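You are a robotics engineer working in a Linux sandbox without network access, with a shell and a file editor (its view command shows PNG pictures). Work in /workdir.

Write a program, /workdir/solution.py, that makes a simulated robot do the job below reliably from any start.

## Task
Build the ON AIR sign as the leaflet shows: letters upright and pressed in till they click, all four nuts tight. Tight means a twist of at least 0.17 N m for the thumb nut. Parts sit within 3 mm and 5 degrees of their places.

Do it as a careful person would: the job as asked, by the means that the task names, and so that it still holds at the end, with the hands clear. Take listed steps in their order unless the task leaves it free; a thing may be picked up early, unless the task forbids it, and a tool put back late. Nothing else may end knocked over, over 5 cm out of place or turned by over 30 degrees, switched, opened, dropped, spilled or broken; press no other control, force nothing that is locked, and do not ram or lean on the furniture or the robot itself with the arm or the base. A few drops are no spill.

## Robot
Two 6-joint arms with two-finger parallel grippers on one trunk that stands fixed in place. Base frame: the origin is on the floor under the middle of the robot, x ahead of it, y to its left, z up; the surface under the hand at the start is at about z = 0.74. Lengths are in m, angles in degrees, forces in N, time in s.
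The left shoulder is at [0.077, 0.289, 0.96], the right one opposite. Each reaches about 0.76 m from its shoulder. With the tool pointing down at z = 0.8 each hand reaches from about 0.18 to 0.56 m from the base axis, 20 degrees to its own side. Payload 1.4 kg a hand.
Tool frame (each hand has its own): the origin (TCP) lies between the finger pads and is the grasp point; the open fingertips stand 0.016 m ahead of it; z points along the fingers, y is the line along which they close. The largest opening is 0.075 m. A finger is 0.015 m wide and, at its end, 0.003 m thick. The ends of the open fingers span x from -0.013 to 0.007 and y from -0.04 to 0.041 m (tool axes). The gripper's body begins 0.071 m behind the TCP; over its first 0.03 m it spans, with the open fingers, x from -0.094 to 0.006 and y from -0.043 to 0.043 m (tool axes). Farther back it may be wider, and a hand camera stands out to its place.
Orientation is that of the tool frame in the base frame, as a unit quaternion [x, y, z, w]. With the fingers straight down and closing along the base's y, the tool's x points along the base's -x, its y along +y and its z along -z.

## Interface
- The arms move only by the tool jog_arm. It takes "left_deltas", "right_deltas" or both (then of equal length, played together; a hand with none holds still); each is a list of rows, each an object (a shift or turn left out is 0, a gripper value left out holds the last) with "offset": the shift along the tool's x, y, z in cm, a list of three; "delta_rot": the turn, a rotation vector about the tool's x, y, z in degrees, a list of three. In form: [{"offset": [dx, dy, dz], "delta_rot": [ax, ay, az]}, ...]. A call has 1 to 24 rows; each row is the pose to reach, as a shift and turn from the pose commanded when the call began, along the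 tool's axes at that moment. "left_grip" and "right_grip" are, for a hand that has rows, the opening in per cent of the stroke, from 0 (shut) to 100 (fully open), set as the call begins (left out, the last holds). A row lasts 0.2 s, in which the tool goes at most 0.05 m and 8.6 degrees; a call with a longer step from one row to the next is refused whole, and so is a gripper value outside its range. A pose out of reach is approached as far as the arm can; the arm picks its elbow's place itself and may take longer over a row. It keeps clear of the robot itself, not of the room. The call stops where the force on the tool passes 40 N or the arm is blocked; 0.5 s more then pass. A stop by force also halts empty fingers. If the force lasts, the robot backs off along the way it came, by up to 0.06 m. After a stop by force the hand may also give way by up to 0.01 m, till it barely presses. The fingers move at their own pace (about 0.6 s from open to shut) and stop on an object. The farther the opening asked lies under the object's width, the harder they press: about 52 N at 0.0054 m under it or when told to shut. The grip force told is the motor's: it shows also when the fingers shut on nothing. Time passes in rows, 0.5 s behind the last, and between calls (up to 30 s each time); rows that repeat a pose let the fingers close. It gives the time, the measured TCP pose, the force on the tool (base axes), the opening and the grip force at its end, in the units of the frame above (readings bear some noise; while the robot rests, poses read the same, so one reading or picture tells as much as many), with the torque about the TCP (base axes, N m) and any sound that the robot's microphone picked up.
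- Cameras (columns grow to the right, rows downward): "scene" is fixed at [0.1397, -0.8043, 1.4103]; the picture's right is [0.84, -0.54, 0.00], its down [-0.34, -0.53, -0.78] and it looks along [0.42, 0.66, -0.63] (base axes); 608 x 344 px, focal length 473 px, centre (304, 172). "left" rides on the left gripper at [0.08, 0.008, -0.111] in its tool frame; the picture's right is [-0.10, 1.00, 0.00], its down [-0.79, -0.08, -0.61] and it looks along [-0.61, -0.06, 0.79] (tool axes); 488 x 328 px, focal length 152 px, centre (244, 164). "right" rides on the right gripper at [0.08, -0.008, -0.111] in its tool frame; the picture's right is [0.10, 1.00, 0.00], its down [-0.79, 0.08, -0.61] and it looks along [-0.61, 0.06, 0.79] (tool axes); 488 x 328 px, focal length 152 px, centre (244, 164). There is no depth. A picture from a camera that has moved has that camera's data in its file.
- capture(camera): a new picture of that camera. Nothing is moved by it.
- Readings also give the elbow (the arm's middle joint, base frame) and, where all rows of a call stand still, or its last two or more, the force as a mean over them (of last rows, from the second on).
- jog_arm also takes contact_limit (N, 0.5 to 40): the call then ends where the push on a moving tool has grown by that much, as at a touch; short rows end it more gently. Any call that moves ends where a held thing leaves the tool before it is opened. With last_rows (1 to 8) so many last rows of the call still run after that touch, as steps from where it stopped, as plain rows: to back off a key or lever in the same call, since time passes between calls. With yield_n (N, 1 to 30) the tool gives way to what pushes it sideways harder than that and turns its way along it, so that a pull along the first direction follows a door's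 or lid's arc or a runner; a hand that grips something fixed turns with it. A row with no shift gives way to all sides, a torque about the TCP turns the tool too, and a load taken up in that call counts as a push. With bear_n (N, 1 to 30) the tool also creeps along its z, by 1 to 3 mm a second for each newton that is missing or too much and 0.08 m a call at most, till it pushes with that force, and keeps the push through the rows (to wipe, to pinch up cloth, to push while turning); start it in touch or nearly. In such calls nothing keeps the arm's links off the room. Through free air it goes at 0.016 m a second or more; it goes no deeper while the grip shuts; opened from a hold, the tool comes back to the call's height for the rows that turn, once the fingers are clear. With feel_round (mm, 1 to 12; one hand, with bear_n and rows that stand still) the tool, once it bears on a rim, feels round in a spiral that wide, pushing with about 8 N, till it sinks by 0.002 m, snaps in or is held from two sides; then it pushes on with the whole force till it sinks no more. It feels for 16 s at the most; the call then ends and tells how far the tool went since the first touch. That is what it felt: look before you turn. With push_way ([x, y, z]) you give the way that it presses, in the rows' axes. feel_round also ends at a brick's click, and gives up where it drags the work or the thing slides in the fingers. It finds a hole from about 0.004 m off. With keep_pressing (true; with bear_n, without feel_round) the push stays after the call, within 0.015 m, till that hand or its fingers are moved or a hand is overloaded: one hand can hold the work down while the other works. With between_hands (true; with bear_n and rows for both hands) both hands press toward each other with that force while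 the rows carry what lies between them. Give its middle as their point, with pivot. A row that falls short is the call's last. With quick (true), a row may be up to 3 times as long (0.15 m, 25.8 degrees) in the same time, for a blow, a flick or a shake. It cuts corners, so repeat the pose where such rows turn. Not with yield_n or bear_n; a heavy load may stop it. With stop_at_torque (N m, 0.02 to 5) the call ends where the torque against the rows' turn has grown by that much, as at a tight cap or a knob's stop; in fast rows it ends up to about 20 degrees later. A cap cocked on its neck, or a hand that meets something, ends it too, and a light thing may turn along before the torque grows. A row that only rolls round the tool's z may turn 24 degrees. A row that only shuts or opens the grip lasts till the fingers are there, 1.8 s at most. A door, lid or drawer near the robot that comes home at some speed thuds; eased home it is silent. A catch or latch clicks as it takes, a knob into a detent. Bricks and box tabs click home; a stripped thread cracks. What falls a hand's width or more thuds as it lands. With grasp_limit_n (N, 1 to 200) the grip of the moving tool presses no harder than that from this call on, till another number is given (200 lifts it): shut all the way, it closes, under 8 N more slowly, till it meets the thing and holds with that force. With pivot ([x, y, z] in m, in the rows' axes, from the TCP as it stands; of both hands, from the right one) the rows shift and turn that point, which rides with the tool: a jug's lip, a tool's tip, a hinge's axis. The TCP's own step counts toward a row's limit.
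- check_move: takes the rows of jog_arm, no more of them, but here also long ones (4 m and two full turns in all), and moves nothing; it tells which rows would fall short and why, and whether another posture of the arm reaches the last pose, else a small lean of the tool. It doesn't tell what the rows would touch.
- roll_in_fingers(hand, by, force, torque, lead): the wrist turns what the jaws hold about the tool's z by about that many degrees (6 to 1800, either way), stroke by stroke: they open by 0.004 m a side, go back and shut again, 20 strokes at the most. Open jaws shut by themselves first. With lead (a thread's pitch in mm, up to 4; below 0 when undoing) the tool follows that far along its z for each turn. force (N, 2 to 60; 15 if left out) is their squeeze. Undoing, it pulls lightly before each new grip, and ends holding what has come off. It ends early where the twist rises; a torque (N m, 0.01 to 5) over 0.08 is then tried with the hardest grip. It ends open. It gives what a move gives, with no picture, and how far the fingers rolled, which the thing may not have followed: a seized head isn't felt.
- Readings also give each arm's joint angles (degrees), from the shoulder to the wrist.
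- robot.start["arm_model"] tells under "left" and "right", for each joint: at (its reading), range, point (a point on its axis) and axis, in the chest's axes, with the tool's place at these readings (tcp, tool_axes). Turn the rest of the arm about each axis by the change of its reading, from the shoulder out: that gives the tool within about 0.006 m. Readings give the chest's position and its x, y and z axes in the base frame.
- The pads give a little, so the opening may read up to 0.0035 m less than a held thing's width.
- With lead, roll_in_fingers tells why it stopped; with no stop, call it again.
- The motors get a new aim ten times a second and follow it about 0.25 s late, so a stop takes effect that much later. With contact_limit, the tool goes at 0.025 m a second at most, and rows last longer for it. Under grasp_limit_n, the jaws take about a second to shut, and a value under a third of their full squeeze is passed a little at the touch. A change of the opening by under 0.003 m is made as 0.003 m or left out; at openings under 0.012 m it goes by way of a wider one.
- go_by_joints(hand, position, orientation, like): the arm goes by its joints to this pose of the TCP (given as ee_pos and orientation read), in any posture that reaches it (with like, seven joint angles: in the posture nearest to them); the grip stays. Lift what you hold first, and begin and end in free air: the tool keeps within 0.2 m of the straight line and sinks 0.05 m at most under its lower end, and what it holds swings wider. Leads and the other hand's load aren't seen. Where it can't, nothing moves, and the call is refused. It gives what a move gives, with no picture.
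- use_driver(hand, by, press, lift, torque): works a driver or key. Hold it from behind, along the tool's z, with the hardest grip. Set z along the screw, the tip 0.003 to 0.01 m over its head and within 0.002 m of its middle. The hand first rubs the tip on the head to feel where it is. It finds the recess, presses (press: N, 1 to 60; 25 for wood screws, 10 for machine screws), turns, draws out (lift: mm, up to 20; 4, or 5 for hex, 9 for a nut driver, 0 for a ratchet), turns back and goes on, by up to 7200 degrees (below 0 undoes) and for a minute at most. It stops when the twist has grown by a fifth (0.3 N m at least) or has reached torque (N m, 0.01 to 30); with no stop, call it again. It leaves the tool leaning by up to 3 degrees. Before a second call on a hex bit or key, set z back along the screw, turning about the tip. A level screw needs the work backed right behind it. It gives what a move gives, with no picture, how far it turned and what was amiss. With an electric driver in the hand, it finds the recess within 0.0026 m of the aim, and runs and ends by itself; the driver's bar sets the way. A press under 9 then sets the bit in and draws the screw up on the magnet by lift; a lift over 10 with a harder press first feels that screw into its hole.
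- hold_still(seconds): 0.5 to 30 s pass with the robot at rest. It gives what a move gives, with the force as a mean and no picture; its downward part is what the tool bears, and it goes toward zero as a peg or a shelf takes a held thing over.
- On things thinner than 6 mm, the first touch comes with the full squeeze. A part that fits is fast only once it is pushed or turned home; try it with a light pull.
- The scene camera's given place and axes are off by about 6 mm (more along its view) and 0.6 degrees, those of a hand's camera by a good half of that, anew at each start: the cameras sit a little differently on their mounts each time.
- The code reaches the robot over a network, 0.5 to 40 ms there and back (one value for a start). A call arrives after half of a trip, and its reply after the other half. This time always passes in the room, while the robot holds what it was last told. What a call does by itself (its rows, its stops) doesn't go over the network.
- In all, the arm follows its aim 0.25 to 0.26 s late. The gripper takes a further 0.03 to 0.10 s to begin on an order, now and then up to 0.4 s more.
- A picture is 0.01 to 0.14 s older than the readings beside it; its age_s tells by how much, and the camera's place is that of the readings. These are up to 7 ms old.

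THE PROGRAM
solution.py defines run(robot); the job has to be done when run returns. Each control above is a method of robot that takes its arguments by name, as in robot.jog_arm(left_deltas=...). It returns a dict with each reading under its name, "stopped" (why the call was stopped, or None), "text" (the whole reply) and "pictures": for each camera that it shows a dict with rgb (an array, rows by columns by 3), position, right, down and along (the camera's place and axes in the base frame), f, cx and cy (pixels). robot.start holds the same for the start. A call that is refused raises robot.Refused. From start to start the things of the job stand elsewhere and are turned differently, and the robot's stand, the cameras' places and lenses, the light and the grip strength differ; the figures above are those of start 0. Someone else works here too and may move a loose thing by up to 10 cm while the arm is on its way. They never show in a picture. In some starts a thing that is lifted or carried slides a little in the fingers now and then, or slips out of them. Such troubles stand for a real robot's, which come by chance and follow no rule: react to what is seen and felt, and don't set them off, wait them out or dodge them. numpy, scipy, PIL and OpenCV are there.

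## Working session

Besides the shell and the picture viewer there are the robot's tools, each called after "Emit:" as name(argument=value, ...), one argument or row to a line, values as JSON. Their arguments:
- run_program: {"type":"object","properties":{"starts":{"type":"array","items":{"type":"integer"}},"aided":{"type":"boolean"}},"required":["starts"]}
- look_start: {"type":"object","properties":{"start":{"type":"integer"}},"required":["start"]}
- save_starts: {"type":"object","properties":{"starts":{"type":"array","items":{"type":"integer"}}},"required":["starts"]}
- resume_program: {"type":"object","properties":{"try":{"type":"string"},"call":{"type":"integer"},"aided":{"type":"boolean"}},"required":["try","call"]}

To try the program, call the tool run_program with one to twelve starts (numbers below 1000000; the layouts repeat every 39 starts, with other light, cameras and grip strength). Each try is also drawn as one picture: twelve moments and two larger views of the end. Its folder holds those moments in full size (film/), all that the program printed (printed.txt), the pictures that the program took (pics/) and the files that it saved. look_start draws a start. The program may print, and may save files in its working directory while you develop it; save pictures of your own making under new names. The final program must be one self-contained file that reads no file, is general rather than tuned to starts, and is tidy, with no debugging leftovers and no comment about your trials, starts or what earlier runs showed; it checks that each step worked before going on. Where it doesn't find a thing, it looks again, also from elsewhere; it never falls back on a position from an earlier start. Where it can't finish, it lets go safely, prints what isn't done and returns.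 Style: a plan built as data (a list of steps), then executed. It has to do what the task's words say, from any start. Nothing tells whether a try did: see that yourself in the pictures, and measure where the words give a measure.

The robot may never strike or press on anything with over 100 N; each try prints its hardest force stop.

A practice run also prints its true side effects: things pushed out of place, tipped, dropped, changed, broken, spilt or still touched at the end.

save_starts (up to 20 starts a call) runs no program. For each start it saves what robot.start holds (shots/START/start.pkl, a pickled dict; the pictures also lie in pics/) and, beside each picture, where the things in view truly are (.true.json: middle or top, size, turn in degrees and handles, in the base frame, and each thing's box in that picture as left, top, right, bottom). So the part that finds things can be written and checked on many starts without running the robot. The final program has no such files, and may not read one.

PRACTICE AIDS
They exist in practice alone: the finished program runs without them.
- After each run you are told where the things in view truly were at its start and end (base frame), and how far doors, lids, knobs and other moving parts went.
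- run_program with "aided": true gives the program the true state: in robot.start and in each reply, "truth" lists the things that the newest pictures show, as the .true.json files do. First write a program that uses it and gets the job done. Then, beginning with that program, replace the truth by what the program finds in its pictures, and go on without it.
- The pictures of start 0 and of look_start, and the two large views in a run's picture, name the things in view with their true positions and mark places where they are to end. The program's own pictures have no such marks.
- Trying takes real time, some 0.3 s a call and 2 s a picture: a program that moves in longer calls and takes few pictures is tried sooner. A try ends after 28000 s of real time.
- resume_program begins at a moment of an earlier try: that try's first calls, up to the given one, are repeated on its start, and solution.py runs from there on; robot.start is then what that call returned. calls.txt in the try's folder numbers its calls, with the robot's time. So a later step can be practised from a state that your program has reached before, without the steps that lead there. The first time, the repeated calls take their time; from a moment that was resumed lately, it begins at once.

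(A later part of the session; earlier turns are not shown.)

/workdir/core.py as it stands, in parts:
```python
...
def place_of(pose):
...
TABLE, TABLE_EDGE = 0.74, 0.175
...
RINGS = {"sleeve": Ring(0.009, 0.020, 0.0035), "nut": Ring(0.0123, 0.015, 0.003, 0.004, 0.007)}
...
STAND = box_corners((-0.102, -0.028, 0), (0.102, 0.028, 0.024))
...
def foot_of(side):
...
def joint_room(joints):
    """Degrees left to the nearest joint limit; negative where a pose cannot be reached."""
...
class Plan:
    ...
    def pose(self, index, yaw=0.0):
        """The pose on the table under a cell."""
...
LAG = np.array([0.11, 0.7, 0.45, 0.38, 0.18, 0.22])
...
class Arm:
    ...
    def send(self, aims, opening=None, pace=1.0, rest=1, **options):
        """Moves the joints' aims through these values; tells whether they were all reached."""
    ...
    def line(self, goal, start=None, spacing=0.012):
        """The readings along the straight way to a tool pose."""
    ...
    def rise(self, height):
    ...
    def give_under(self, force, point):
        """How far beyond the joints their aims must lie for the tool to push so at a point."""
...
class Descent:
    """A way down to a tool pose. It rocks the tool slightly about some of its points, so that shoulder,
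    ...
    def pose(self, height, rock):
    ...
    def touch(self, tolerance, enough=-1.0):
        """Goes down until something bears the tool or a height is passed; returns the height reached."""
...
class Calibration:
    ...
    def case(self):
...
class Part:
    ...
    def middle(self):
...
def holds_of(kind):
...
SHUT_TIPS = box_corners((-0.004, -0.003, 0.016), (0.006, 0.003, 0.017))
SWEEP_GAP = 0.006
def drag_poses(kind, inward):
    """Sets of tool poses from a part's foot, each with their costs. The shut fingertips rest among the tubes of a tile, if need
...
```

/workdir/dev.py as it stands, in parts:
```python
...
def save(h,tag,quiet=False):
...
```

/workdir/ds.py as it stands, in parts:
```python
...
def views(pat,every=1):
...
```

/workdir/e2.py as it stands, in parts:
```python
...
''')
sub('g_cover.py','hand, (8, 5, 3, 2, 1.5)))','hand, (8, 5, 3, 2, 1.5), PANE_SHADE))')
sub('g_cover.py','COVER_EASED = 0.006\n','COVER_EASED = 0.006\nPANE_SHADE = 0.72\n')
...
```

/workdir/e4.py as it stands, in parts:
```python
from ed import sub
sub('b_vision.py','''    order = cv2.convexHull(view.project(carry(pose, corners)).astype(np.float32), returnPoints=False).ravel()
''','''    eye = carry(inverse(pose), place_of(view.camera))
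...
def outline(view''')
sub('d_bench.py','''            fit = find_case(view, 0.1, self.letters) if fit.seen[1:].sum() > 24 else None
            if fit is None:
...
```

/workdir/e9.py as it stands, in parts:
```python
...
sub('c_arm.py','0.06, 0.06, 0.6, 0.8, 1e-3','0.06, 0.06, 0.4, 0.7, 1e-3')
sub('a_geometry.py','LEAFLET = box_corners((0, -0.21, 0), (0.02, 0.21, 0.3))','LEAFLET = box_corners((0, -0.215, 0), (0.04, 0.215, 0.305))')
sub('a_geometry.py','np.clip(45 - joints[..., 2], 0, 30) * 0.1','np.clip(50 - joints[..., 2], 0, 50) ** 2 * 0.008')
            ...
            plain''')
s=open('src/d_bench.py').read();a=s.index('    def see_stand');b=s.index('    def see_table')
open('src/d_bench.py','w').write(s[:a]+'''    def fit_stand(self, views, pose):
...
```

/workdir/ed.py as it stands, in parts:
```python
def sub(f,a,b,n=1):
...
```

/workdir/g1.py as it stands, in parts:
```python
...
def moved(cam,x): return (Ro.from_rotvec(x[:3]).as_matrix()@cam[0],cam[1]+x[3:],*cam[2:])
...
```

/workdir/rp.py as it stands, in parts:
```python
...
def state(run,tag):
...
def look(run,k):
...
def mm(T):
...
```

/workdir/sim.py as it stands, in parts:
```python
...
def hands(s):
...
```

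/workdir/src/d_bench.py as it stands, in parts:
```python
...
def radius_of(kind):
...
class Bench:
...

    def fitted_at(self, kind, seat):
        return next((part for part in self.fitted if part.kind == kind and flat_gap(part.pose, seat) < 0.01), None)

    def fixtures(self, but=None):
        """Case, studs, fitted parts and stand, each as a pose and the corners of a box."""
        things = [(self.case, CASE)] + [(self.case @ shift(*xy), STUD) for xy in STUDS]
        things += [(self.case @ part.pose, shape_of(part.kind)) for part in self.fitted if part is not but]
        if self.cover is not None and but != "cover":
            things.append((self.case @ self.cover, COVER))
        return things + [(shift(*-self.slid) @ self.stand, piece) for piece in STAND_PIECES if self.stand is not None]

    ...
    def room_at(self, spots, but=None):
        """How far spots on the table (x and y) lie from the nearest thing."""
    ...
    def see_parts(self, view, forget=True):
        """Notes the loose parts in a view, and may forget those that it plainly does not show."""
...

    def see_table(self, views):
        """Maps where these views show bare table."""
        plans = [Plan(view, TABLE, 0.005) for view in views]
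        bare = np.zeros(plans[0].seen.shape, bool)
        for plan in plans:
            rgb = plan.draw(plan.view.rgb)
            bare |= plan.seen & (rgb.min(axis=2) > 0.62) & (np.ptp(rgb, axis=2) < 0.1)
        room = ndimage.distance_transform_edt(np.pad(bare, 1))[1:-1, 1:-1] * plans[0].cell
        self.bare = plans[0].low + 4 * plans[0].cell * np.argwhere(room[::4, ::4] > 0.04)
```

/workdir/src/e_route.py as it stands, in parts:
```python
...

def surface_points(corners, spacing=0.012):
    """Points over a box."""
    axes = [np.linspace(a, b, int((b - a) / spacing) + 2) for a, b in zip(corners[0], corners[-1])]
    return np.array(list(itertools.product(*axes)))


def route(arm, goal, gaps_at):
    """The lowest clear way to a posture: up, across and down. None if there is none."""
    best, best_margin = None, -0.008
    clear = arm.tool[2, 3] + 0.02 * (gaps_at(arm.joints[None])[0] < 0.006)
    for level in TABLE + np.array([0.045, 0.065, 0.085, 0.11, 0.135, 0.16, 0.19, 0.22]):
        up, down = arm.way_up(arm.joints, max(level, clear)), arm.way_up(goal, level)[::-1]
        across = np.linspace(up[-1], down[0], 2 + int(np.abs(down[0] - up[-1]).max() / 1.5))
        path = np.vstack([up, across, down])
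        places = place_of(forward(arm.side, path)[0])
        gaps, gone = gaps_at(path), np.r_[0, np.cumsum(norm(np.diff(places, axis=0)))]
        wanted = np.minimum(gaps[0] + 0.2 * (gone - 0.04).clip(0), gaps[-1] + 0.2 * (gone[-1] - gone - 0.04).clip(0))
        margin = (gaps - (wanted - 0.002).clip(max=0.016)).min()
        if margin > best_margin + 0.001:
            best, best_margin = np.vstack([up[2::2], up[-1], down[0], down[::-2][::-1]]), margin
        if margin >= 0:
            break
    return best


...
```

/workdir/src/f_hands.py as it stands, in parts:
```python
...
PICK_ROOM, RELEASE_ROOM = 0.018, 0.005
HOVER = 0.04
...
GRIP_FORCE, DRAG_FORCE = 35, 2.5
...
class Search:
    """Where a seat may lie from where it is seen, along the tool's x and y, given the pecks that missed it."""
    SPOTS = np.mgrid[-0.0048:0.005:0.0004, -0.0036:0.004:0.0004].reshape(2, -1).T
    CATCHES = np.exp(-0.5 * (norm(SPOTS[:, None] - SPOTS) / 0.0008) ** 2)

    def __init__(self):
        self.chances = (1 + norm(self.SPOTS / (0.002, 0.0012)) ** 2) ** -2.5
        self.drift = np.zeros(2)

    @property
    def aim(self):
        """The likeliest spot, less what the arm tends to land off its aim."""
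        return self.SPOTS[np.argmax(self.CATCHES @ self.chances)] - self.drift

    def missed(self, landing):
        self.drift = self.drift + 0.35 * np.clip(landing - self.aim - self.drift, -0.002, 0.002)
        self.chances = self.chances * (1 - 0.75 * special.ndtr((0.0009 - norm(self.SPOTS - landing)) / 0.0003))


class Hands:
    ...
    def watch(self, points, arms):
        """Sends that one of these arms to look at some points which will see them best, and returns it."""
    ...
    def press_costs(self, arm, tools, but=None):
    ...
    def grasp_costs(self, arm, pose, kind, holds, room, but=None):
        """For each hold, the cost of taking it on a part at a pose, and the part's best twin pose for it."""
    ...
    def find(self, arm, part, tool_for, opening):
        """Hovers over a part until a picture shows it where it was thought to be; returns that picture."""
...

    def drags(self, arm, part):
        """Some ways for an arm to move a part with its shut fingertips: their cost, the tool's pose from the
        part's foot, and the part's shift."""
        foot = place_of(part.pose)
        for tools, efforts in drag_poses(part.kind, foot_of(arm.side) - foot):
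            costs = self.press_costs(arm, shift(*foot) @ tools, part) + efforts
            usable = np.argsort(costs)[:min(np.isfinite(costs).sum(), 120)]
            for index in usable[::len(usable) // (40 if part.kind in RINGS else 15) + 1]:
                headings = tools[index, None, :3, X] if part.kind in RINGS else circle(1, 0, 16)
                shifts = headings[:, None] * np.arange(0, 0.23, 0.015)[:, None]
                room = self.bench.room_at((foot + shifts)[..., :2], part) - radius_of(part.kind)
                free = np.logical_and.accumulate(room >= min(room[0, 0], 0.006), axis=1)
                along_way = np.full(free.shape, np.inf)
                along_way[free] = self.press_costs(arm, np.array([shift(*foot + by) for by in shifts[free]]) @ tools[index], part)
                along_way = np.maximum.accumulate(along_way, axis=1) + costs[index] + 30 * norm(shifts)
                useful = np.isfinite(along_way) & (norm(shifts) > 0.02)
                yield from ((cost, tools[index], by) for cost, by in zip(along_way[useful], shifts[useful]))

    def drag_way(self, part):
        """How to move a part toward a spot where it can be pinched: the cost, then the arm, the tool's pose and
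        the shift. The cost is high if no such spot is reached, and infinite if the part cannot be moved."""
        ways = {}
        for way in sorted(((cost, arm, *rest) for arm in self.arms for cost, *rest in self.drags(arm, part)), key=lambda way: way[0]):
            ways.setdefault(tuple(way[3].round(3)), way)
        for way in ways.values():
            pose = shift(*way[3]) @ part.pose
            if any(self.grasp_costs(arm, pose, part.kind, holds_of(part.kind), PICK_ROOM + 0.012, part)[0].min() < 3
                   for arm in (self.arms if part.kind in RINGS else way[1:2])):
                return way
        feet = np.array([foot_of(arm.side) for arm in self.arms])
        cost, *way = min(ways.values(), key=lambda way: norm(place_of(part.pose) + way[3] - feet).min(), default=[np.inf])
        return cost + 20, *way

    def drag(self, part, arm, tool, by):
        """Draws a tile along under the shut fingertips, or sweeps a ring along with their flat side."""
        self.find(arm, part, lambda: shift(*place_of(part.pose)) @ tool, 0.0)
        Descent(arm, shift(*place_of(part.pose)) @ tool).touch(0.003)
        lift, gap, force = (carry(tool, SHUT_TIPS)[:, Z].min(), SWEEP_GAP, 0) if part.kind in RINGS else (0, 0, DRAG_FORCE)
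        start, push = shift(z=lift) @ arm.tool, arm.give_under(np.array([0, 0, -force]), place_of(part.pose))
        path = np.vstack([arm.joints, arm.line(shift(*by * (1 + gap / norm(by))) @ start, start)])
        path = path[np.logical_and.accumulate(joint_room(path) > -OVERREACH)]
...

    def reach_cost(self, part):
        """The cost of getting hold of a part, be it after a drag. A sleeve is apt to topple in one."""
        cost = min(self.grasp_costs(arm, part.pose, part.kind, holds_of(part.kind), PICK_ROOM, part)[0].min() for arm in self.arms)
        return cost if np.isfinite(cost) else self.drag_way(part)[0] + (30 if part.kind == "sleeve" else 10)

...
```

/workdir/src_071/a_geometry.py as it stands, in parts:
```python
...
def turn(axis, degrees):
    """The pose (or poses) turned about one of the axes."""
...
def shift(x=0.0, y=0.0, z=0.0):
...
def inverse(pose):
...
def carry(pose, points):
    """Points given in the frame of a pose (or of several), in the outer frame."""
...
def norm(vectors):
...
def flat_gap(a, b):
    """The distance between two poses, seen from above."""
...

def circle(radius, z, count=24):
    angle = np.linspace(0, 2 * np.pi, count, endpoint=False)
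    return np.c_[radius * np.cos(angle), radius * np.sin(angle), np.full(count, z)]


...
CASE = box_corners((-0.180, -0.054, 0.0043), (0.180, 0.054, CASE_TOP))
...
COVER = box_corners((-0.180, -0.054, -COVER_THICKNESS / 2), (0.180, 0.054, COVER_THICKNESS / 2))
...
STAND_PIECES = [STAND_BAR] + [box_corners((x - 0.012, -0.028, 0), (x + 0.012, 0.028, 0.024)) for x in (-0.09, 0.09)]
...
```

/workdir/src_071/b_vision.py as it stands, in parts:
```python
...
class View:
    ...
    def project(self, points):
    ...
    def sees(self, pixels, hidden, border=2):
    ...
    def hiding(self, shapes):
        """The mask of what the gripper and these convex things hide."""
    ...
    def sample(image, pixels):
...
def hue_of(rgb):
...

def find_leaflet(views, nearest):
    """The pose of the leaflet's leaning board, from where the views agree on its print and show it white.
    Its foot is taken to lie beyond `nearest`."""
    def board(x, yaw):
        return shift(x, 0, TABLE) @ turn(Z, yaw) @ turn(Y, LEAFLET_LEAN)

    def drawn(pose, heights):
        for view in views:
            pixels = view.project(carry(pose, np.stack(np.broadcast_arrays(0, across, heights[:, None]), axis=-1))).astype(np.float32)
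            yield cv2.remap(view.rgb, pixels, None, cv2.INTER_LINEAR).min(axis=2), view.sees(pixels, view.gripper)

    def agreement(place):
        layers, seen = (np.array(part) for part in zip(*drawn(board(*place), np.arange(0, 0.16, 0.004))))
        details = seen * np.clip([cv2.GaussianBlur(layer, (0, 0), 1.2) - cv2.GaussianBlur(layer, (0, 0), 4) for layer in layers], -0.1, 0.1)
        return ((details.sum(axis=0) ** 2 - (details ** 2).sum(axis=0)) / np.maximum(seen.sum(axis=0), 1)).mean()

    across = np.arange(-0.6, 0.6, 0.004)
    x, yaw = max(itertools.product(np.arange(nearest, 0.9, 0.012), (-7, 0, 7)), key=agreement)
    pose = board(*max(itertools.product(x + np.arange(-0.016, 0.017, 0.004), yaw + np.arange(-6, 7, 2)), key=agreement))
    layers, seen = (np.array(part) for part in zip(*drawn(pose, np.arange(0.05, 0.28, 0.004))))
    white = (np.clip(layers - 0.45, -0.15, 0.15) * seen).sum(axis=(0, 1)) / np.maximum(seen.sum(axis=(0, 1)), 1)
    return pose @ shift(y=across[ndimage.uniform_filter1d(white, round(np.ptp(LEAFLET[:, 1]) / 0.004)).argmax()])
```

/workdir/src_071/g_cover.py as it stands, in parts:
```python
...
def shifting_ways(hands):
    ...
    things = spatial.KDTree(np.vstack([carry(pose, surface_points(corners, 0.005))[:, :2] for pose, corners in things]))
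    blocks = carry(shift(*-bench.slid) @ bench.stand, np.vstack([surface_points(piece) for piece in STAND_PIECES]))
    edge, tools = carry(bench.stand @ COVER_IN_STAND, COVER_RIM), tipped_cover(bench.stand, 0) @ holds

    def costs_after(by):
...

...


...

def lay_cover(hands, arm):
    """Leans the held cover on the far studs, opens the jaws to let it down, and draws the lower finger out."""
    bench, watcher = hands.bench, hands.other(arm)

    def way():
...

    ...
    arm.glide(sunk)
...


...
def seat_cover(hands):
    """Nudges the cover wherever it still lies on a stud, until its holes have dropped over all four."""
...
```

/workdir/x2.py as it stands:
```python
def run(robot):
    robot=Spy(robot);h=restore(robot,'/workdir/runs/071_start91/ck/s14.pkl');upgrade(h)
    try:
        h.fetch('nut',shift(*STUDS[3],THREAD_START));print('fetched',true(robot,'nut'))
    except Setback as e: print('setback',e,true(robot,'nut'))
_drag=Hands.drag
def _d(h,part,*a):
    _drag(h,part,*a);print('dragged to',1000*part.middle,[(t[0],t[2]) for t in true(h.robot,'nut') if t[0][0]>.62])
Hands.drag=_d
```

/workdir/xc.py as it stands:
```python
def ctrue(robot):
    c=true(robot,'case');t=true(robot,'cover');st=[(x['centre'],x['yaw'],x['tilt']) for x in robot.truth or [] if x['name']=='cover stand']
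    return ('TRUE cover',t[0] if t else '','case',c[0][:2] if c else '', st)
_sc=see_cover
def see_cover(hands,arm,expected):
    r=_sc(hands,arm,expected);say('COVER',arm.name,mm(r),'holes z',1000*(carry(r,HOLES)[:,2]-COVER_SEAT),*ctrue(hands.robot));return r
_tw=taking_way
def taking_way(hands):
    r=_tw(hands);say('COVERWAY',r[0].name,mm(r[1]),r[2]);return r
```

View /workdir/v/a.png

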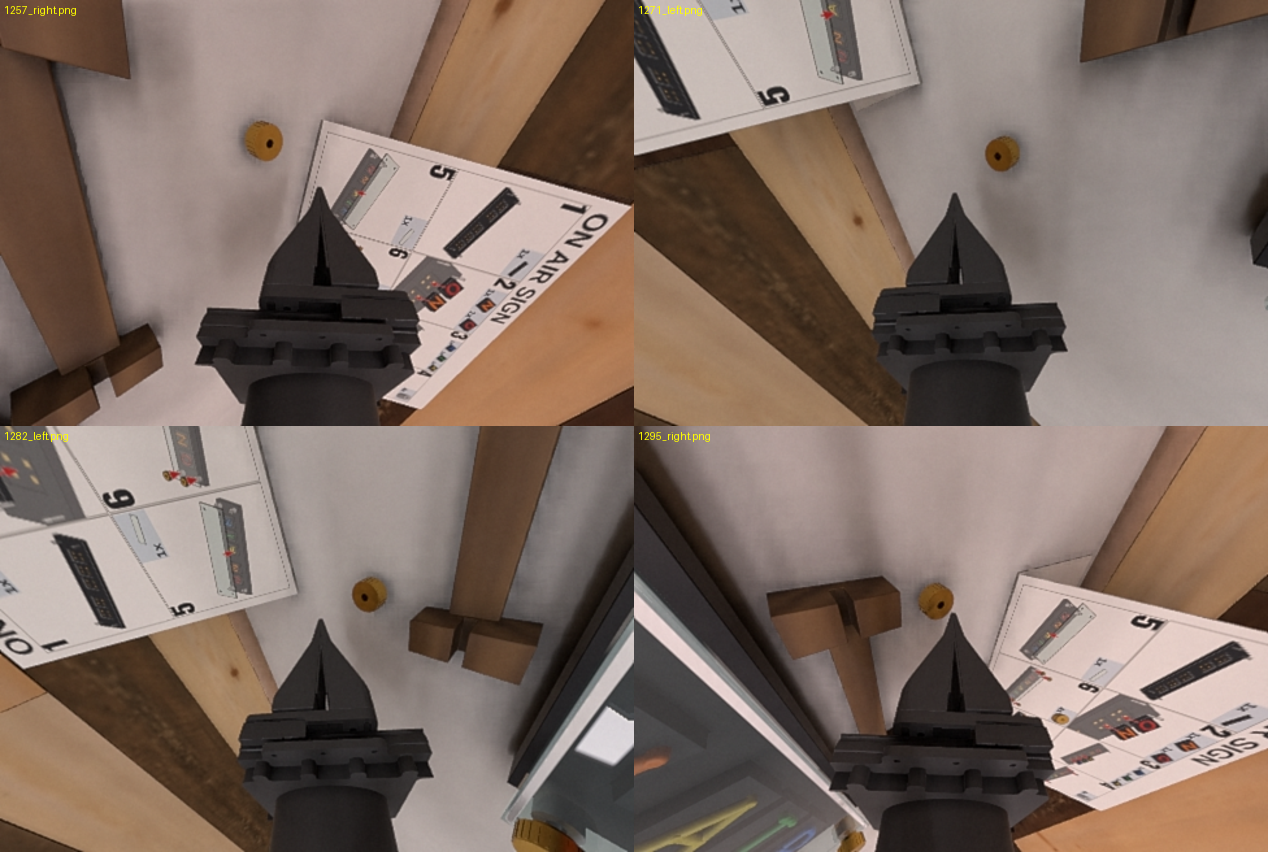

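```bash
cd /workdir; cp -r src src_075; python3 - <<'E'
from ed import sub
sub('b_vision.py','''def find_leaflet(views, nearest):''','''def find_empty_stand(views, start, others):
    """The pose about a start at which most of the stand falls on brown wood in some views. `others` may hide it."""
    points = np.vstack([surface_points(piece) for piece in STAND_PIECES])
    steps = itertools.product(np.arange(-0.016, 0.017, 0.004), np.arange(-0.04, 0.041, 0.004), range(-15, 16, 3))
    poses = np.array([start @ shift(x, y) @ turn(Z, yaw) for x, y, yaw in steps])
    scores = -0.5 * flat_gap(poses, start)
    for view in views:
        wooden = (np.abs(hue_of(view.rgb) - 25) < 15) & (np.ptp(view.rgb, axis=2) > 0.25 * view.rgb.max(axis=2))
        pixels = view.project(carry(poses, points))
        scores += ((view.sample(wooden.astype(np.float32), pixels) - 0.6) * view.sees(pixels, view.hiding(others))).mean(axis=1)
    return poses[scores.argmax()]


def find_leaflet(views, nearest):''')
s=open('src/e_route.py').read()
a=s.index('def surface_points');b=s.index('def route(')
blk=s[a:b];open('src/e_route.py','w').write(s[:a]+s[b:])
sub('a_geometry.py','def circle(radius',blk+'def circle(radius')
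E
sed -n 85,92p src/a_geometry.py; grep -n "def flat_gap" -A4 src/a_geometry.py; python3 build.py; grep -n "stand" runs/075_start91/log.txt | head -3 | cut -c1-600; cat dev.py | head -80
```

```text
def norm(vectors):
    return np.linalg.norm(vectors, axis=-1)


def flat_gap(a, b):
    """The distance between two poses, seen from above."""
    return norm(a[:2, 3] - b[:2, 3])

89:def flat_gap(a, b):
90-    """The distance between two poses, seen from above."""
91-    return norm(a[:2, 3] - b[:2, 3])
92-
93-
25:MAKE_ROOM False slid [0. 0. 0.] moved [0. 0. 0.] stand [ 649.78 -104.12  740.      0.      0.     90.82] TRUE cover ([0.52, -0.107, 0.783], -91.0, 180, [0.781, 0.786]) case ([0.521, -0.106, 0.768], -91.0) [([0.614, -0.116, 0.752], -92.0, 0)]
49:MAKE_ROOM False slid [0. 0. 0.] moved [0. 0. 0.] stand [ 649.78 -104.12  740.      0.      0.     90.82] TRUE cover ([0.52, -0.107, 0.783], -91.0, 180, [0.781, 0.786]) case ([0.521, -0.106, 0.768], -91.0) [([0.614, -0.116, 0.752], -92.0, 0)]
71:MAKE_ROOM False slid [0. 0. 0.] moved [0. 0. 0.] stand [ 649.78 -104.12  740.      0.      0.     90.82] TRUE cover ([0.52, -0.107, 0.783], -91.0, 180, [0.781, 0.786]) case ([0.521, -0.106, 0.768], -91.0) [([0.614, -0.116, 0.752], -92.0, 0)]
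import pickle,time,os,sys,traceback
np.set_printoptions(precision=2,suppress=True,linewidth=220)
LOG=open('log.txt','w');os.makedirs('ck',exist_ok=True)
def say(*a):
    print(*a,file=LOG,flush=True)
class Spy:
    """counts calls, logs replies"""
    def __init__(s,robot): s.r=robot;s.n=0;s.shots=0;s.hands=None;s.start=robot.start;s.Refused=robot.Refused;s.truth=robot.start.get('truth')
    def __getattr__(s,k):
        if k.startswith('__') or k=='r': raise AttributeError(k)
        f=getattr(s.r,k)
        def g(**kw):
            r=f(**kw);s.n+=1
            if r.get('truth'): s.truth=r['truth']
            t=r['text']
            if k!='capture':
                h=kw.get('hand') or ('left' if 'left_deltas' in kw else 'right')
                o={a:b for a,b in kw.items() if 'deltas' not in a and a not in('hand','push_way')}
                head=' | '.join(l for l in t.split('\n') if not l.startswith(('time_s','left_','right_','chest ','stops so far','left joints allow','right joints allow')))
                say(f'  #{s.n} {r["time_s"]:.1f} {k[:4]} {h[0]} n={len(kw.get(h+"_deltas",[]))}',o or '',1000*np.array(r[h+'_ee_pos']),'F',r.get(h+'_mean force',r[h+'_wrist_force']),'w',r[h+'_gripper_width'],'T',r[h+'_ft_torque'][2],head[:400])
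            else:
                s.shots+=1;say(f'  #{s.n} capture {s.shots}')
                if s.hands: s.hands.truth=s.truth;s.hands.cam=kw['camera'];s.hands.meta={k:v for k,v in r['pictures'][kw['camera']].items() if k!='rgb'};save(s.hands,s.shots,True)
            return r
        return g
def save(h,tag,quiet=False):
    r=h.robot;h.robot=None
    for a in h.arms: a.robot=None
    class P(pickle.Pickler):
        def persistent_id(s,o): return o.__name__ if isinstance(o,type) and globals().get(o.__name__) is o and o.__module__==Hands.__module__ else None
    with open(f'ck/{tag}.pkl','wb') as f: P(f).dump((r.n,h))
    if not quiet: say('CHECKPOINT',tag,r.n)
    h.robot=r
    for a in h.arms: a.robot=r
def restore(robot,path):
    import pickle as pk
    class U(pk.Unpickler):
        def persistent_load(s,n): return globals()[n]
    n,h=U(open(path,'rb')).load();robot.n=n;h.robot=robot
    for a in h.arms: a.robot=robot
    robot.hands=h
    return h
def mm(T): 
    s=as_step(T);return np.r_[1000*s[:3],s[3:]]
NAMES=dict(zip('ONAIR',['red','orange','yellow','green','blue']))|{'sleeve':'spacer','nut':'thumb','case':'sign case','cover':'clear cover'}
def true(robot,kind): return [(t['centre'],t['yaw'],t['tilt'],t['foot_top_z']) for t in robot.truth or [] if t['name'].startswith(NAMES[kind])]
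def traced(cls,name,show):
    f=getattr(cls,name)
    def g(*a,**k):
        t=time.time();r=f(*a,**k)
        try: say(name.upper(),show(r,*a),'(%.1fs)'%(time.time()-t))
        except Exception as e: say(name,'show failed',repr(e))
        return r
    setattr(cls,name,g)
def _way(r,h,part,*a): return (part.kind,place_of(part.pose)[:2],round(float(r[0]),1))+((r[1].name,r[2].pitch,r[2].width,place_of(r[3])[:2]) if r[1] else ())
traced(Hands,'relay_way',_way)
def _look(r,h,arm):
    o=[] if r[1] is h.bench.case else ['case',mm(inverse(h.bench.case)@r[1])[[0,1,2,5]]]
    if arm.load:
        T=arm.tool@arm.load.pose;o+=['held',arm.load.kind,1000*place_of(arm.load.pose),'in case',mm(inverse(r[1])@T)[:3],'lean %.1f'%lean_of(T)]
        tr=true(h.robot,arm.load.kind);tc=true(h.robot,'case')
        if tr and tc:
            C=shift(*tc[0][0][:2],TABLE)@turn(Z,yaw_of(r[1]));t=min(tr,key=lambda t:norm(np.array(t[0])-place_of(T)))
            o+=['true',1000*carry(inverse(C),[*t[0][:2],t[3][0]]),t[2]]
    return ' '.join(map(str,o))
traced(Hands,'look',_look)
traced(Hands,'pick',lambda r,h,arm,part,hold:(arm.name,part.kind,hold.pitch,hold.width,mm(hold.pose@arm.load.pose)))
def _touch(r,d,*a):
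    arm=d.arm;m=inverse(d.goal)@arm.tool;e=1000*(carry(arm.tool,d.points)-carry(d.goal,d.points)).mean(0)
    return '%s %s h %.1f toolxy %s yaw %.1f rock %.1f elbow %.0f'%(arm.name,arm.load and arm.load.kind,1000*r,e[:2]@arm.tool[:2,:2],as_step(m)[5],d.rock,arm.joints[2])
traced(Descent,'touch',_touch)
traced(Descent,'alight',lambda r,d,tol,height=0.0:(r,1000*d.arm.miss(d.pose(height,d.rock),d.points)))
traced(Hands,'lower',lambda r,h,arm,seat,lip:mm(inverse(h.bench.case@seat)@arm.tool@arm.load.pose))
traced(Hands,'drag_way',lambda r,h,part:(part.kind,place_of(part.pose)[:2])+((round(r[0],1),r[1].name,'tilt %.0f'%(180-lean_of(r[2])),1000*r[3][:2]) if len(r)>1 else ()))
traced(Hands,'take',lambda r,h,d,part,pose,hold:(d.arm.name,part.kind,hold.pitch,1000*place_of(pose),'lean %.0f'%lean_of(pose)))
traced(Bench,'see_stray_ring',lambda r,b,*a:[(p.kind,1000*p.middle,'lean %.0f'%lean_of(p.pose),p.sightings) for p in b.loose if p.astray])
traced(Hands,'inspect',lambda r,h,p,v:(p.kind,1000*p.middle,'lean %.0f'%lean_of(p.pose),[(t[0],t[2]) for t in true(h.robot,p.kind) if norm(t[0]-p.middle)<.04]))
traced(Hands,'salvage_way',lambda r,h,p,a:(r[0].name,r[1].pitch,r[1].width))
traced(Hands,'put_down',lambda r,h,a,t:(1000*h.bench.loose[-1].middle,'lean %.0f'%lean_of(h.bench.loose[-1].pose),'tool lean %.0f'%(180-lean_of(t))))
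traced(Descent,'sink',lambda r,d,hs,e:(hs,round(1000*r,1),d.arm.force[2]))
```

```bash
cd /workdir; python3 - <<'E'
from ed import sub
sub('a_geometry.py','return norm(a[:2, 3] - b[:2, 3])','return norm(a[..., :2, 3] - b[..., :2, 3])')
E
python3 build.py; cat mont.py; cat > u7.py <<'E'
from rp import *
import re,time,mont
np.set_printoptions(precision=1,suppress=True,linewidth=200)
ims=[]
for s in range(90,102):
    run=f'071_start{s}';log=open(f'runs/{run}/log.txt').read()
    k=int(re.findall(r'capture (\d+)',log.split('=====STEP 11')[0])[-1])
    h,arm,v=look(run,k);b=h.bench;t=time.time()
    st=shift(*-b.slid)@b.stand
    p=find_empty_stand([v],st,[carry(b.case@b.cover,COVER),carry(b.case,CASE)])
    print(s,mm(inverse(st)@p)[[0,1,5]],round(time.time()-t,1))
    im=v.raw.copy()
    for pose,c in((st,(255,0,0)),(p,(0,255,0))):
        for piece in STAND_PIECES:
            px=v.project(carry(pose,piece))
            if px.min()>-5e3: cv2.polylines(im,[cv2.convexHull(px.astype(np.int32))],True,c,1)
    ims.append(im)
Image.fromarray(np.vstack([np.hstack(ims[i:i+3]) for i in range(0,12,3)])).save('v/a.png')
E
python3 u7.py 2>&1 | tail -20
```

```text
import sys
from PIL import Image, ImageDraw
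def mont(files,out,cols=2,scale=2,crop=None):
    ims=[]
    for f in files:
        im=Image.open(f).convert('RGB')
        if crop: im=im.crop(crop)
        im=im.resize((int(im.width*scale),int(im.height*scale)),Image.BICUBIC); ImageDraw.Draw(im).text((4,4),f.split('/')[-1],fill='yellow'); ims.append(im)
    w=max(i.width for i in ims);h=max(i.height for i in ims)
    W=Image.new('RGB',(w*cols,h*((len(ims)+cols-1)//cols)))
    for i,im in enumerate(ims): W.paste(im,((i%cols)*w,(i//cols)*h))
    W.save(out)
if __name__=='__main__':
    crop=tuple(map(int,sys.argv[4].split(','))) if sys.argv[4]!='-' else None
    mont(sys.argv[5:],sys.argv[1],int(sys.argv[2]),float(sys.argv[3]),crop)
90 [16.  8.  0.] 0.1
91 [ 0. 24. -3.] 0.1
92 [ 8. 12.  3.] 0.1
93 [-4.  8.  0.] 0.1
94 [-4.  8.  3.] 0.1
95 [ 0. 16.  0.] 0.1
96 [-4.  8.  0.] 0.1
97 [-8.  8. -0.] 0.1
98 [ 0. 12. -0.] 0.1
99 [ 8. 16.  0.] 0.1
100 [ 0. 12.  0.] 0.1
101 [12.  4. -0.] 0.1
```

View /workdir/v/a.png

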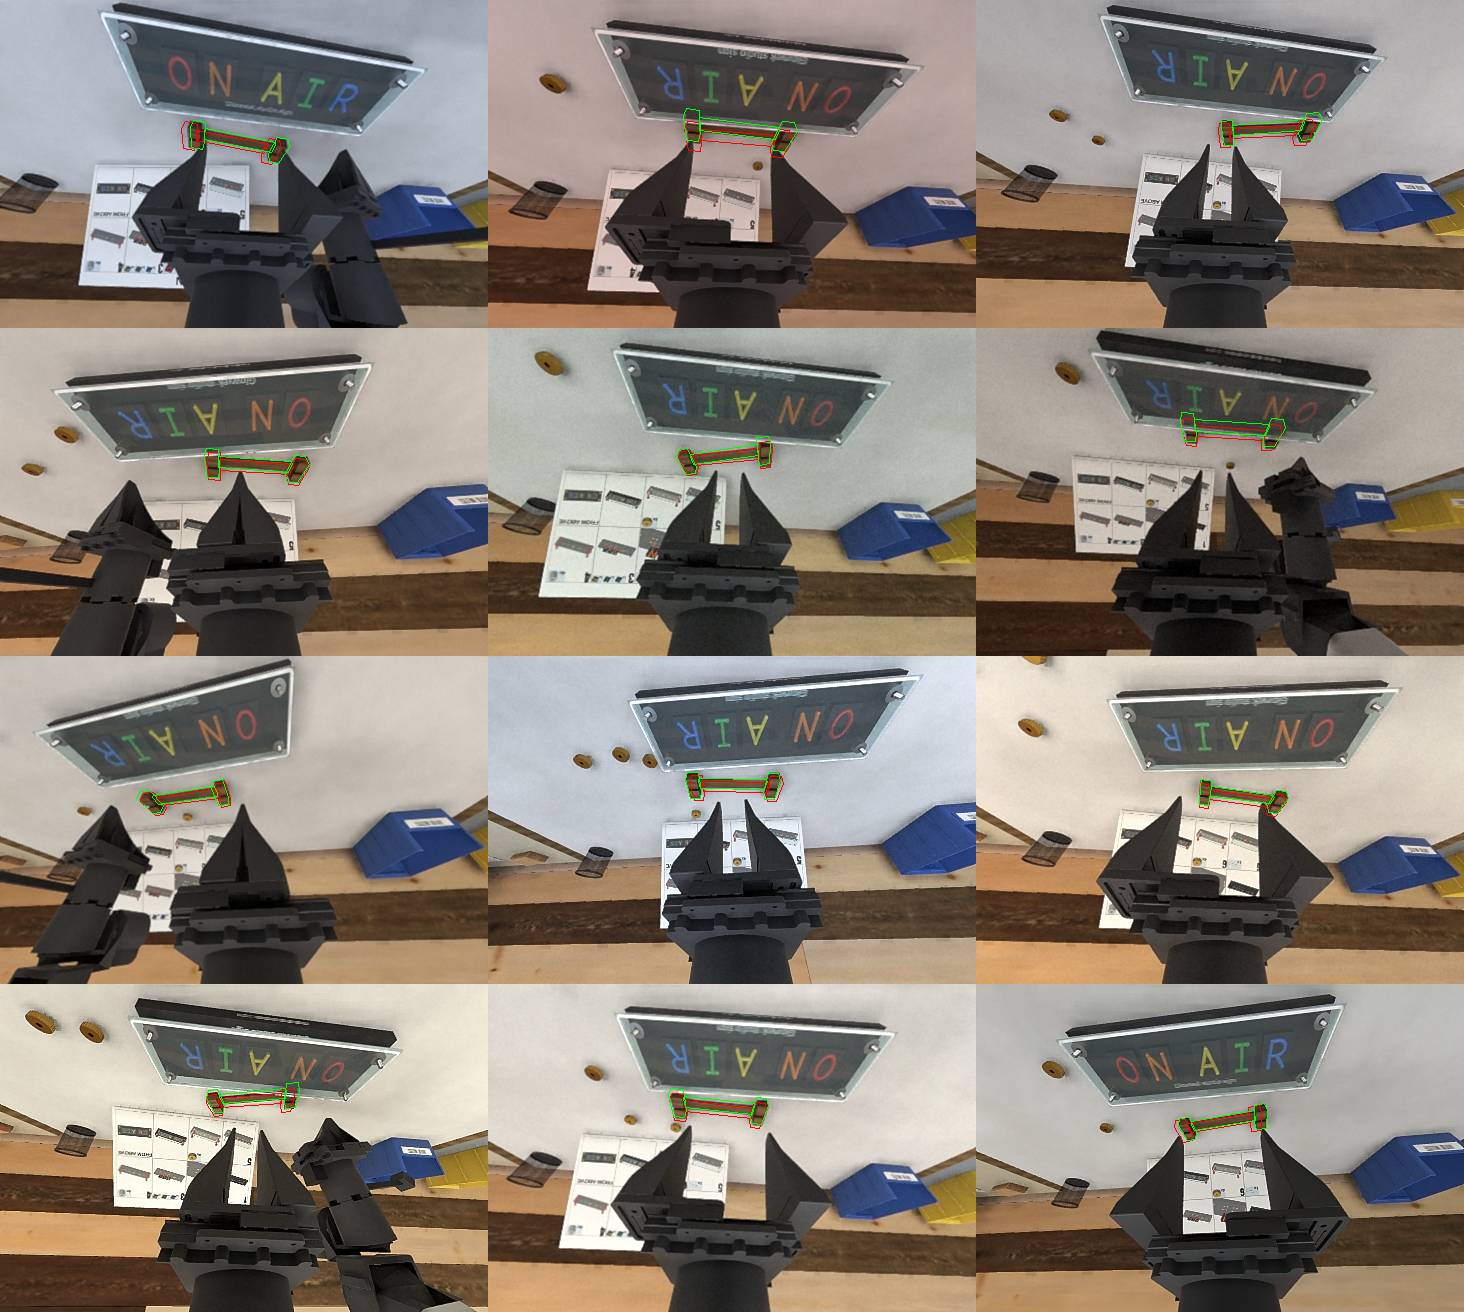

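```bash
cd /workdir; python3 - <<'E'
from ed import sub
sub('d_bench.py','''    def see_table(self, views):''','''    def see_empty_stand(self, views):
        """Finds the stand once the cover is out: it may have been dragged along a little."""
        others = [carry(self.case, CASE)] + ([] if self.cover is None else [carry(self.case @ self.cover, COVER)])
        self.stand, self.slid = find_empty_stand(views, self.rack, others), np.zeros(3)

    def see_table(self, views):''')
sub('d_bench.py','''    def fitted_at(self, kind, seat):''','''    @property
    def rack(self):
        """The pose of the stand itself."""
        return shift(*-self.slid) @ self.stand

    def fitted_at(self, kind, seat):''')
s=open('src/d_bench.py').read()
a=s.index('def fitted_at')
s=s[:a]+s[a:].replace('shift(*-self.slid) @ self.stand','self.rack');open('src/d_bench.py','w').write(s)
sub('g_cover.py','carry(shift(*-bench.slid) @ bench.stand, np.vstack','carry(bench.rack, np.vstack')
sub('g_cover.py','''            lay_cover(hands, arm)
    seat_cover(hands)
''','''            lay_cover(hands, arm)
    seat_cover(hands)
    hands.bench.see_empty_stand([hands.look(hands.watch(carry(hands.bench.rack, STAND), hands.arms))[0]])
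''')
s=open('src/f_hands.py').read()
a=s.index('    def drags(self');b=s.index('    def reach_cost(')
s=s[:a]+'''    def drags(self, arm, part):
        """Some ways for an arm to move a part with its shut fingertips: their cost, the tool's pose from the
        part's foot, and the part's shift."""
        foot, gap = place_of(part.pose), SWEEP_GAP * (part.kind in RINGS)
        for tools, efforts in drag_poses(part.kind, foot_of(arm.side) - foot):
            costs = self.press_costs(arm, shift(*foot) @ tools, part) + efforts
            usable = np.argsort(costs)[:min(np.isfinite(costs).sum(), 120)]
            for index in usable[::len(usable) // (40 if part.kind in RINGS else 15) + 1]:
                headings = tools[index, None, :3, X] if part.kind in RINGS else circle(1, 0, 16)
                shifts = headings[:, None] * np.arange(0, 0.23, DRAG_STEP)[:, None]
                room = self.bench.room_at((foot + shifts)[..., :2], part) - radius_of(part.kind)
                free = np.logical_and.accumulate(room >= min(room[0, 0], 0.006), axis=1)
                along_way, tips = np.full(free.shape, np.inf), foot + shifts + gap * headings[:, None]
                along_way[free] = self.press_costs(arm, np.array([shift(*tip) for tip in tips[free]]) @ tools[index], part)
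                along_way = np.maximum.accumulate(along_way, axis=1) + costs[index] + 30 * norm(shifts)
                useful = np.isfinite(along_way) & (norm(shifts) > 0.02)
                yield from ((cost, tools[index], by) for cost, by in zip(along_way[useful], shifts[useful]))

    def drag_way(self, part):
        """How to move a part toward a spot where it can be pinched, if possible even should it stop a little short:
        the cost, then the arm, the tool's pose and the shift. The cost is high if no such spot is reached, and
        infinite if the part cannot be moved."""
        def pinched_after(arm, by):
            return any(self.grasp_costs(each, shift(*by) @ part.pose, part.kind, holds_of(part.kind), PICK_ROOM + 0.012, part)[0].min() < 3
                       for each in (self.arms if part.kind in RINGS else [arm]))

        ways, barely = {}, []
        for way in sorted(((cost, arm, *rest) for arm in self.arms for cost, *rest in self.drags(arm, part)), key=lambda way: way[0]):
            ways.setdefault(tuple(way[3].round(3)), way)
        for cost, arm, tool, by in ways.values():
            if barely and cost > barely[0][0] + 5:
                break
            if pinched_after(arm, by):
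                if pinched_after(arm, by * (1 - 0.01 / norm(by))):
                    return cost, arm, tool, by
                barely.append((cost, arm, tool, by))
        if barely:
            return barely[0]
        feet = np.array([foot_of(arm.side) for arm in self.arms])
        cost, *way = min(ways.values(), key=lambda way: norm(place_of(part.pose) + way[3] - feet).min(), default=[np.inf])
        return cost + 20, *way

    def drag(self, part, arm, tool, by):
        """Draws a tile along under the shut fingertips, or sweeps a ring along with their flat side."""
        self.find(arm, part, lambda: shift(*place_of(part.pose)) @ tool, 0.0)
        aim, heading = shift(*place_of(part.pose)) @ tool, by / norm(by)
        Descent(arm, aim).touch(0.003)
        lift, gap, force = (carry(tool, SHUT_TIPS)[:, Z].min(), SWEEP_GAP, 0) if part.kind in RINGS else (0, 0, DRAG_FORCE)
        start, push = shift(z=lift) @ arm.tool, arm.give_under(np.array([0, 0, -force]), place_of(part.pose))
        inward = (foot_of(arm.side) - place_of(aim)) * (1, 1, 0)
        for nearer in (0, 0.003, 0.006, 0.009):
            end = shift(*by + gap * heading + nearer * inward / norm(inward)) @ shift(z=start[Z, 3] - aim[Z, 3]) @ aim
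            path = np.vstack([arm.joints, arm.line(end, start)])
            if joint_room(path).min() > 2:
                break
        path = path[np.logical_and.accumulate(joint_room(path) > 0)]
        arm.send(path[1:] + np.sign(np.diff(path, axis=0)) * LAG + push, pace=0.2)
        arm.send([arm.joints])
        part.pose, part.sharpness = shift(*heading * (place_of(arm.tool - aim) @ heading - gap)) @ part.pose, 0.0
        arm.rise(HOVER)
        self.bench.see_parts(self.look(arm)[0])

'''+s[b:]
s=s.replace('np.arange(0, 0.23, DRAG_STEP)','np.arange(0, 0.23, 0.015)')
open('src/f_hands.py','w').write(s)
E
python3 build.py; grep -n "self.rack\|bench.rack" src/*.py | cut -c1-150; python3 - <<'E'
s=open('/workdir/u6.py').read()
s=s.replace("    p=max(","    k=int(__import__('re').findall(r'capture (\\d+)',open(f'runs/{run}/log.txt').read().split('=====STEP 11')[0])[-1]);h.bench.see_empty_stand([look(run,k)[2]])\n    p=max(")
open('/workdir/u6.py','w').write(s)
E
time python3 u6.py 2>&1 | tail -30
```

```text
src/d_bench.py:78:        return things + [(self.rack, piece) for piece in STAND_PIECES if self.stand is not None]
src/d_bench.py:103:        tops = [(self.rack, STAND_BAR), (self.case, CASE)]
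src/d_bench.py:196:        shapes += [carry(self.rack, piece) for piece in STAND_PIECES] + [carry(self.leaflet @ shift(z=0.04), LEAFLET[:4])]
src/d_bench.py:246:        self.stand, self.slid = find_empty_stand(views, self.rack, others), np.zeros(3)
src/g_cover.py:141:    blocks = carry(bench.rack, np.vstack([surface_points(piece) for piece in STAND_PIECES]))
src/g_cover.py:278:    hands.bench.see_empty_stand([hands.look(hands.watch(carry(hands.bench.rack, STAND), hands.arms))[0]])
071_start91 [732.08 -45.57 747.5 ] pinch [inf inf]
    15.7 right [-27.18 101.42  -0.  ] tilt 50.0 lift 0.0093 joints [15.05 81.63 41.75  7.98 91.96 88.88] 1.2
071_start91 [704.9   55.85 747.5 ] pinch [1.56  inf]
071_start95 [720.6  107.88 747.5 ] pinch [inf inf]
    7.0 left [15.53 57.96 -0.  ] tilt 45.0 lift 0.0091 joints [ 22.94  75.43  50.34   7.3   95.82 -84.58] 1.4
071_start95 [736.13 165.83 747.5 ] pinch [2.67  inf]
070_start78 [ 748.28 -187.94  747.5 ] pinch [ inf 4.71]
    8.2 right [  0. -45.  -0.] tilt 50.0 lift 0.0093 joints [ 18.42  82.8   38.51   7.69 103.24 -76.59] 1.6
070_start78 [ 748.28 -232.94  747.5 ] pinch [inf 2.1]
063_start0 [ 746.52 -183.74  747.5 ] pinch [ inf 8.01]
    9.9 right [  0. -90.  -0.] tilt 50.0 lift 0.0063 joints [ 18.6   82.36  40.25   6.14 103.52 -76.3 ] 1.9
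063_start0 [ 746.52 -273.74  747.5 ] pinch [ inf 1.46]
real	0m7.177s
user	0m7.110s
sys	0m0.145s
```

```bash
cd /workdir; cat > u8.py <<'E'
from rp import *
import time,re
np.set_printoptions(precision=1,suppress=True,linewidth=200)
run='071_start91';h=state(run,'s14');h.mishaps=[]
k=int(re.findall(r'capture (\d+)',open(f'runs/{run}/log.txt').read().split('=====STEP 11')[0])[-1]);h.bench.see_empty_stand([look(run,k)[2]])
p=max((p for p in h.bench.loose if p.kind=='nut'),key=lambda p:p.pose[0,3]);p0=p.pose
def pin(pose): return min(h.grasp_costs(a,pose,'nut',holds_of('nut'),PICK_ROOM,p)[0].min() for a in h.arms)
ys=np.arange(-240,121,20)
print('   ',''.join('%5d'%y for y in ys))
for x in range(740,679,-10):
    print(x,''.join('%5.0f'%pin(shift(x/1e3,y/1e3,TABLE)) for y in ys))
for d in (30,45,60,75,90):
  for out in (0,5):
    p.pose=shift(-.259*d/1e3+out/1e3,.966*d/1e3)@p0;w=h.drag_way(p)
    print(d,out,1000*p.middle[:2],*( (round(w[0],1),w[1].name,1000*w[3][:2],'pinch',pin(shift(*w[3])@p.pose),pin(shift(*w[3]*(1-.01/norm(w[3])))@p.pose)) if len(w)>1 else ()))
E
python3 u8.py 2>&1 | tail -30
```

```text
     -240 -220 -200 -180 -160 -140 -120 -100  -80  -60  -40  -20    0   20   40   60   80  100  120
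740     4   11  inf  inf  inf  inf  inf  inf  inf  inf  inf  inf  inf  inf  inf  inf  inf  inf    9
730     1  inf  inf  inf  inf  inf  inf  inf  inf  inf  inf  inf  inf  inf  inf  inf  inf    4    2
720     1    5    5  inf  inf  inf  inf  inf  inf  inf  inf  inf  inf  inf  inf   12    3    1    1
710     0    1    1  inf  inf  inf  inf  inf  inf  inf  inf  inf  inf  inf    7    3    1    0    0
700     0    1    3  inf  inf  inf  inf  inf  inf  inf  inf  inf  inf  inf    2    1    0    0    0
690     0    4  inf  inf    9  inf  inf  inf  inf  inf  inf  inf  inf    5    1    0    0    0    0
680     0    9  inf  inf  inf  inf  inf  inf  inf  inf  inf  inf  inf    1    0    0    0    0    0
30 0 [724.3 -16.6] 13.4 right [-20.5  56.4] pinch 2.854116784912728 inf
30 5 [729.3 -16.6] 21.8 right [-25.7  70.5] pinch 1.4475887498217177 3.458603234012255
45 0 [720.4  -2.1] 14.7 right [-15.5  58. ] pinch 1.5545246759947215 3.3630038912093183
45 5 [725.4  -2.1] 32.0 left [-19.  -40.8] pinch inf inf
60 0 [716.5  12.4] 16.2 right [-15.4  42.3] pinch 1.0098191083578154 2.4284570915103245
60 5 [721.5  12.4] 33.3 left [-30.8 -84.6] pinch inf inf
75 0 [712.7  26.9] 19.5 right [-10.3  28.2] pinch 1.1638181283821996 2.791255473574228
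75 5 [717.7  26.9] 40.8 left [-35.9 -98.7] pinch inf inf
90 0 [708.8  41.4] 31.7 left [ -27.2 -101.4] pinch inf inf
90 5 [713.8  41.4] 37.7 left [ -31.1 -115.9] pinch inf inf
```

```bash
cd /workdir; python3 - <<'E'
s=open('x2.py').read()
s=s.replace("    try:\n","    h.bench.see_empty_stand([h.look(h.watch(carry(h.bench.rack, STAND), h.arms))[0]]);print('stand',mm(h.bench.stand))\n    try:\n",1)
open('x2.py','w').write(s)
E
python3 build.py dev.py xc.py xr.py x2.py
```

```text
import ok
```

Emit:
resume_program(
  try="071_start91",
  call=1184,
  aided=true,
)

```text
start 91: the program ran to its end; ended at 2171 s after 23 calls; force stops 0; side effects: none; picture: runs/076_start91/film.png
truly, at the start (base frame, m): sign case middle [0.521, -0.105, 0.768], turned -90.0 degrees; spacer sleeve middle [0.515, -0.525, 0.75], turned -71.0 degrees; spacer sleeve middle [0.362, -0.525, 0.75], turned -145.0 degrees; spacer sleeve middle [0.373, -0.162, 0.75], turned 170.0 degrees; spacer sleeve middle [0.416, -0.24, 0.75], turned 140.0 degrees; clear cover middle [0.634, -0.113, 0.802], turned -91.0 degrees; red letter tile middle [0.345, 0.118, 0.749], turned 7.0 degrees; orange letter tile middle [0.717, 0.037, 0.749], turned 107.0 degrees; yellow letter tile middle [0.405, -0.035, 0.749], turned -7.0 degrees; green letter tile middle [0.43, 0.209, 0.749], turned 60.0 degrees; blue letter tile middle [0.526, 0.214, 0.749], turned -34.0 degrees; thumb nut middle [0.4, -0.337, 0.747], turned 6.0 degrees; thumb nut middle [0.547, -0.413, 0.747], turned -32.0 degrees; thumb nut middle [0.718, -0.06, 0.747], turned 52.0 degrees; thumb nut middle [0.414, -0.395, 0.747], turned -136.0 degrees; cover stand middle [0.634, -0.113, 0.752], turned -91.0 degrees
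truly, at the end (base frame, m): sign case middle [0.521, -0.106, 0.768], turned -91.0 degrees; spacer sleeve middle [0.481, -0.267, 0.771], turned -146.0 degrees; spacer sleeve middle [0.488, 0.056, 0.771], turned 141.0 degrees; spacer sleeve middle [0.559, 0.056, 0.771], turned -154.0 degrees; clear cover middle [0.52, -0.107, 0.783], turned -91.0 degrees; red letter tile middle [0.523, 0.01, 0.766], turned 89.0 degrees; orange letter tile middle [0.522, -0.042, 0.766], turned -91.0 degrees; yellow letter tile middle [0.52, -0.118, 0.766], turned -91.0 degrees; green letter tile middle [0.52, -0.17, 0.766], turned 89.0 degrees; blue letter tile middle [0.519, -0.222, 0.766], turned -91.0 degrees; thumb nut middle [0.559, 0.055, 0.793], turned -162.0 degrees; thumb nut middle [0.554, -0.269, 0.793], turned -38.0 degrees; thumb nut middle [0.703, 0.038, 0.747], turned 36.0 degrees; thumb nut middle [0.487, 0.056, 0.793], turned -122.0 degrees; cover stand middle [0.614, -0.116, 0.752], turned -92.0 degrees; sign leaflet middle [0.881, -0.249, 0.873], turned -91.0 degrees
stand [629.67 -96.41 740.     0.     0.    90.82]
dragged to [716.69  51.82 747.5 ] [([0.703, 0.038, 0.747], 0)]
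setback the arm was stopped on its way down [([0.554, -0.269, 0.793], -38.0, 0, [0.786, 0.801]), ([0.703, 0.038, 0.747], 36.0, 0, [0.74, 0.755])]
```

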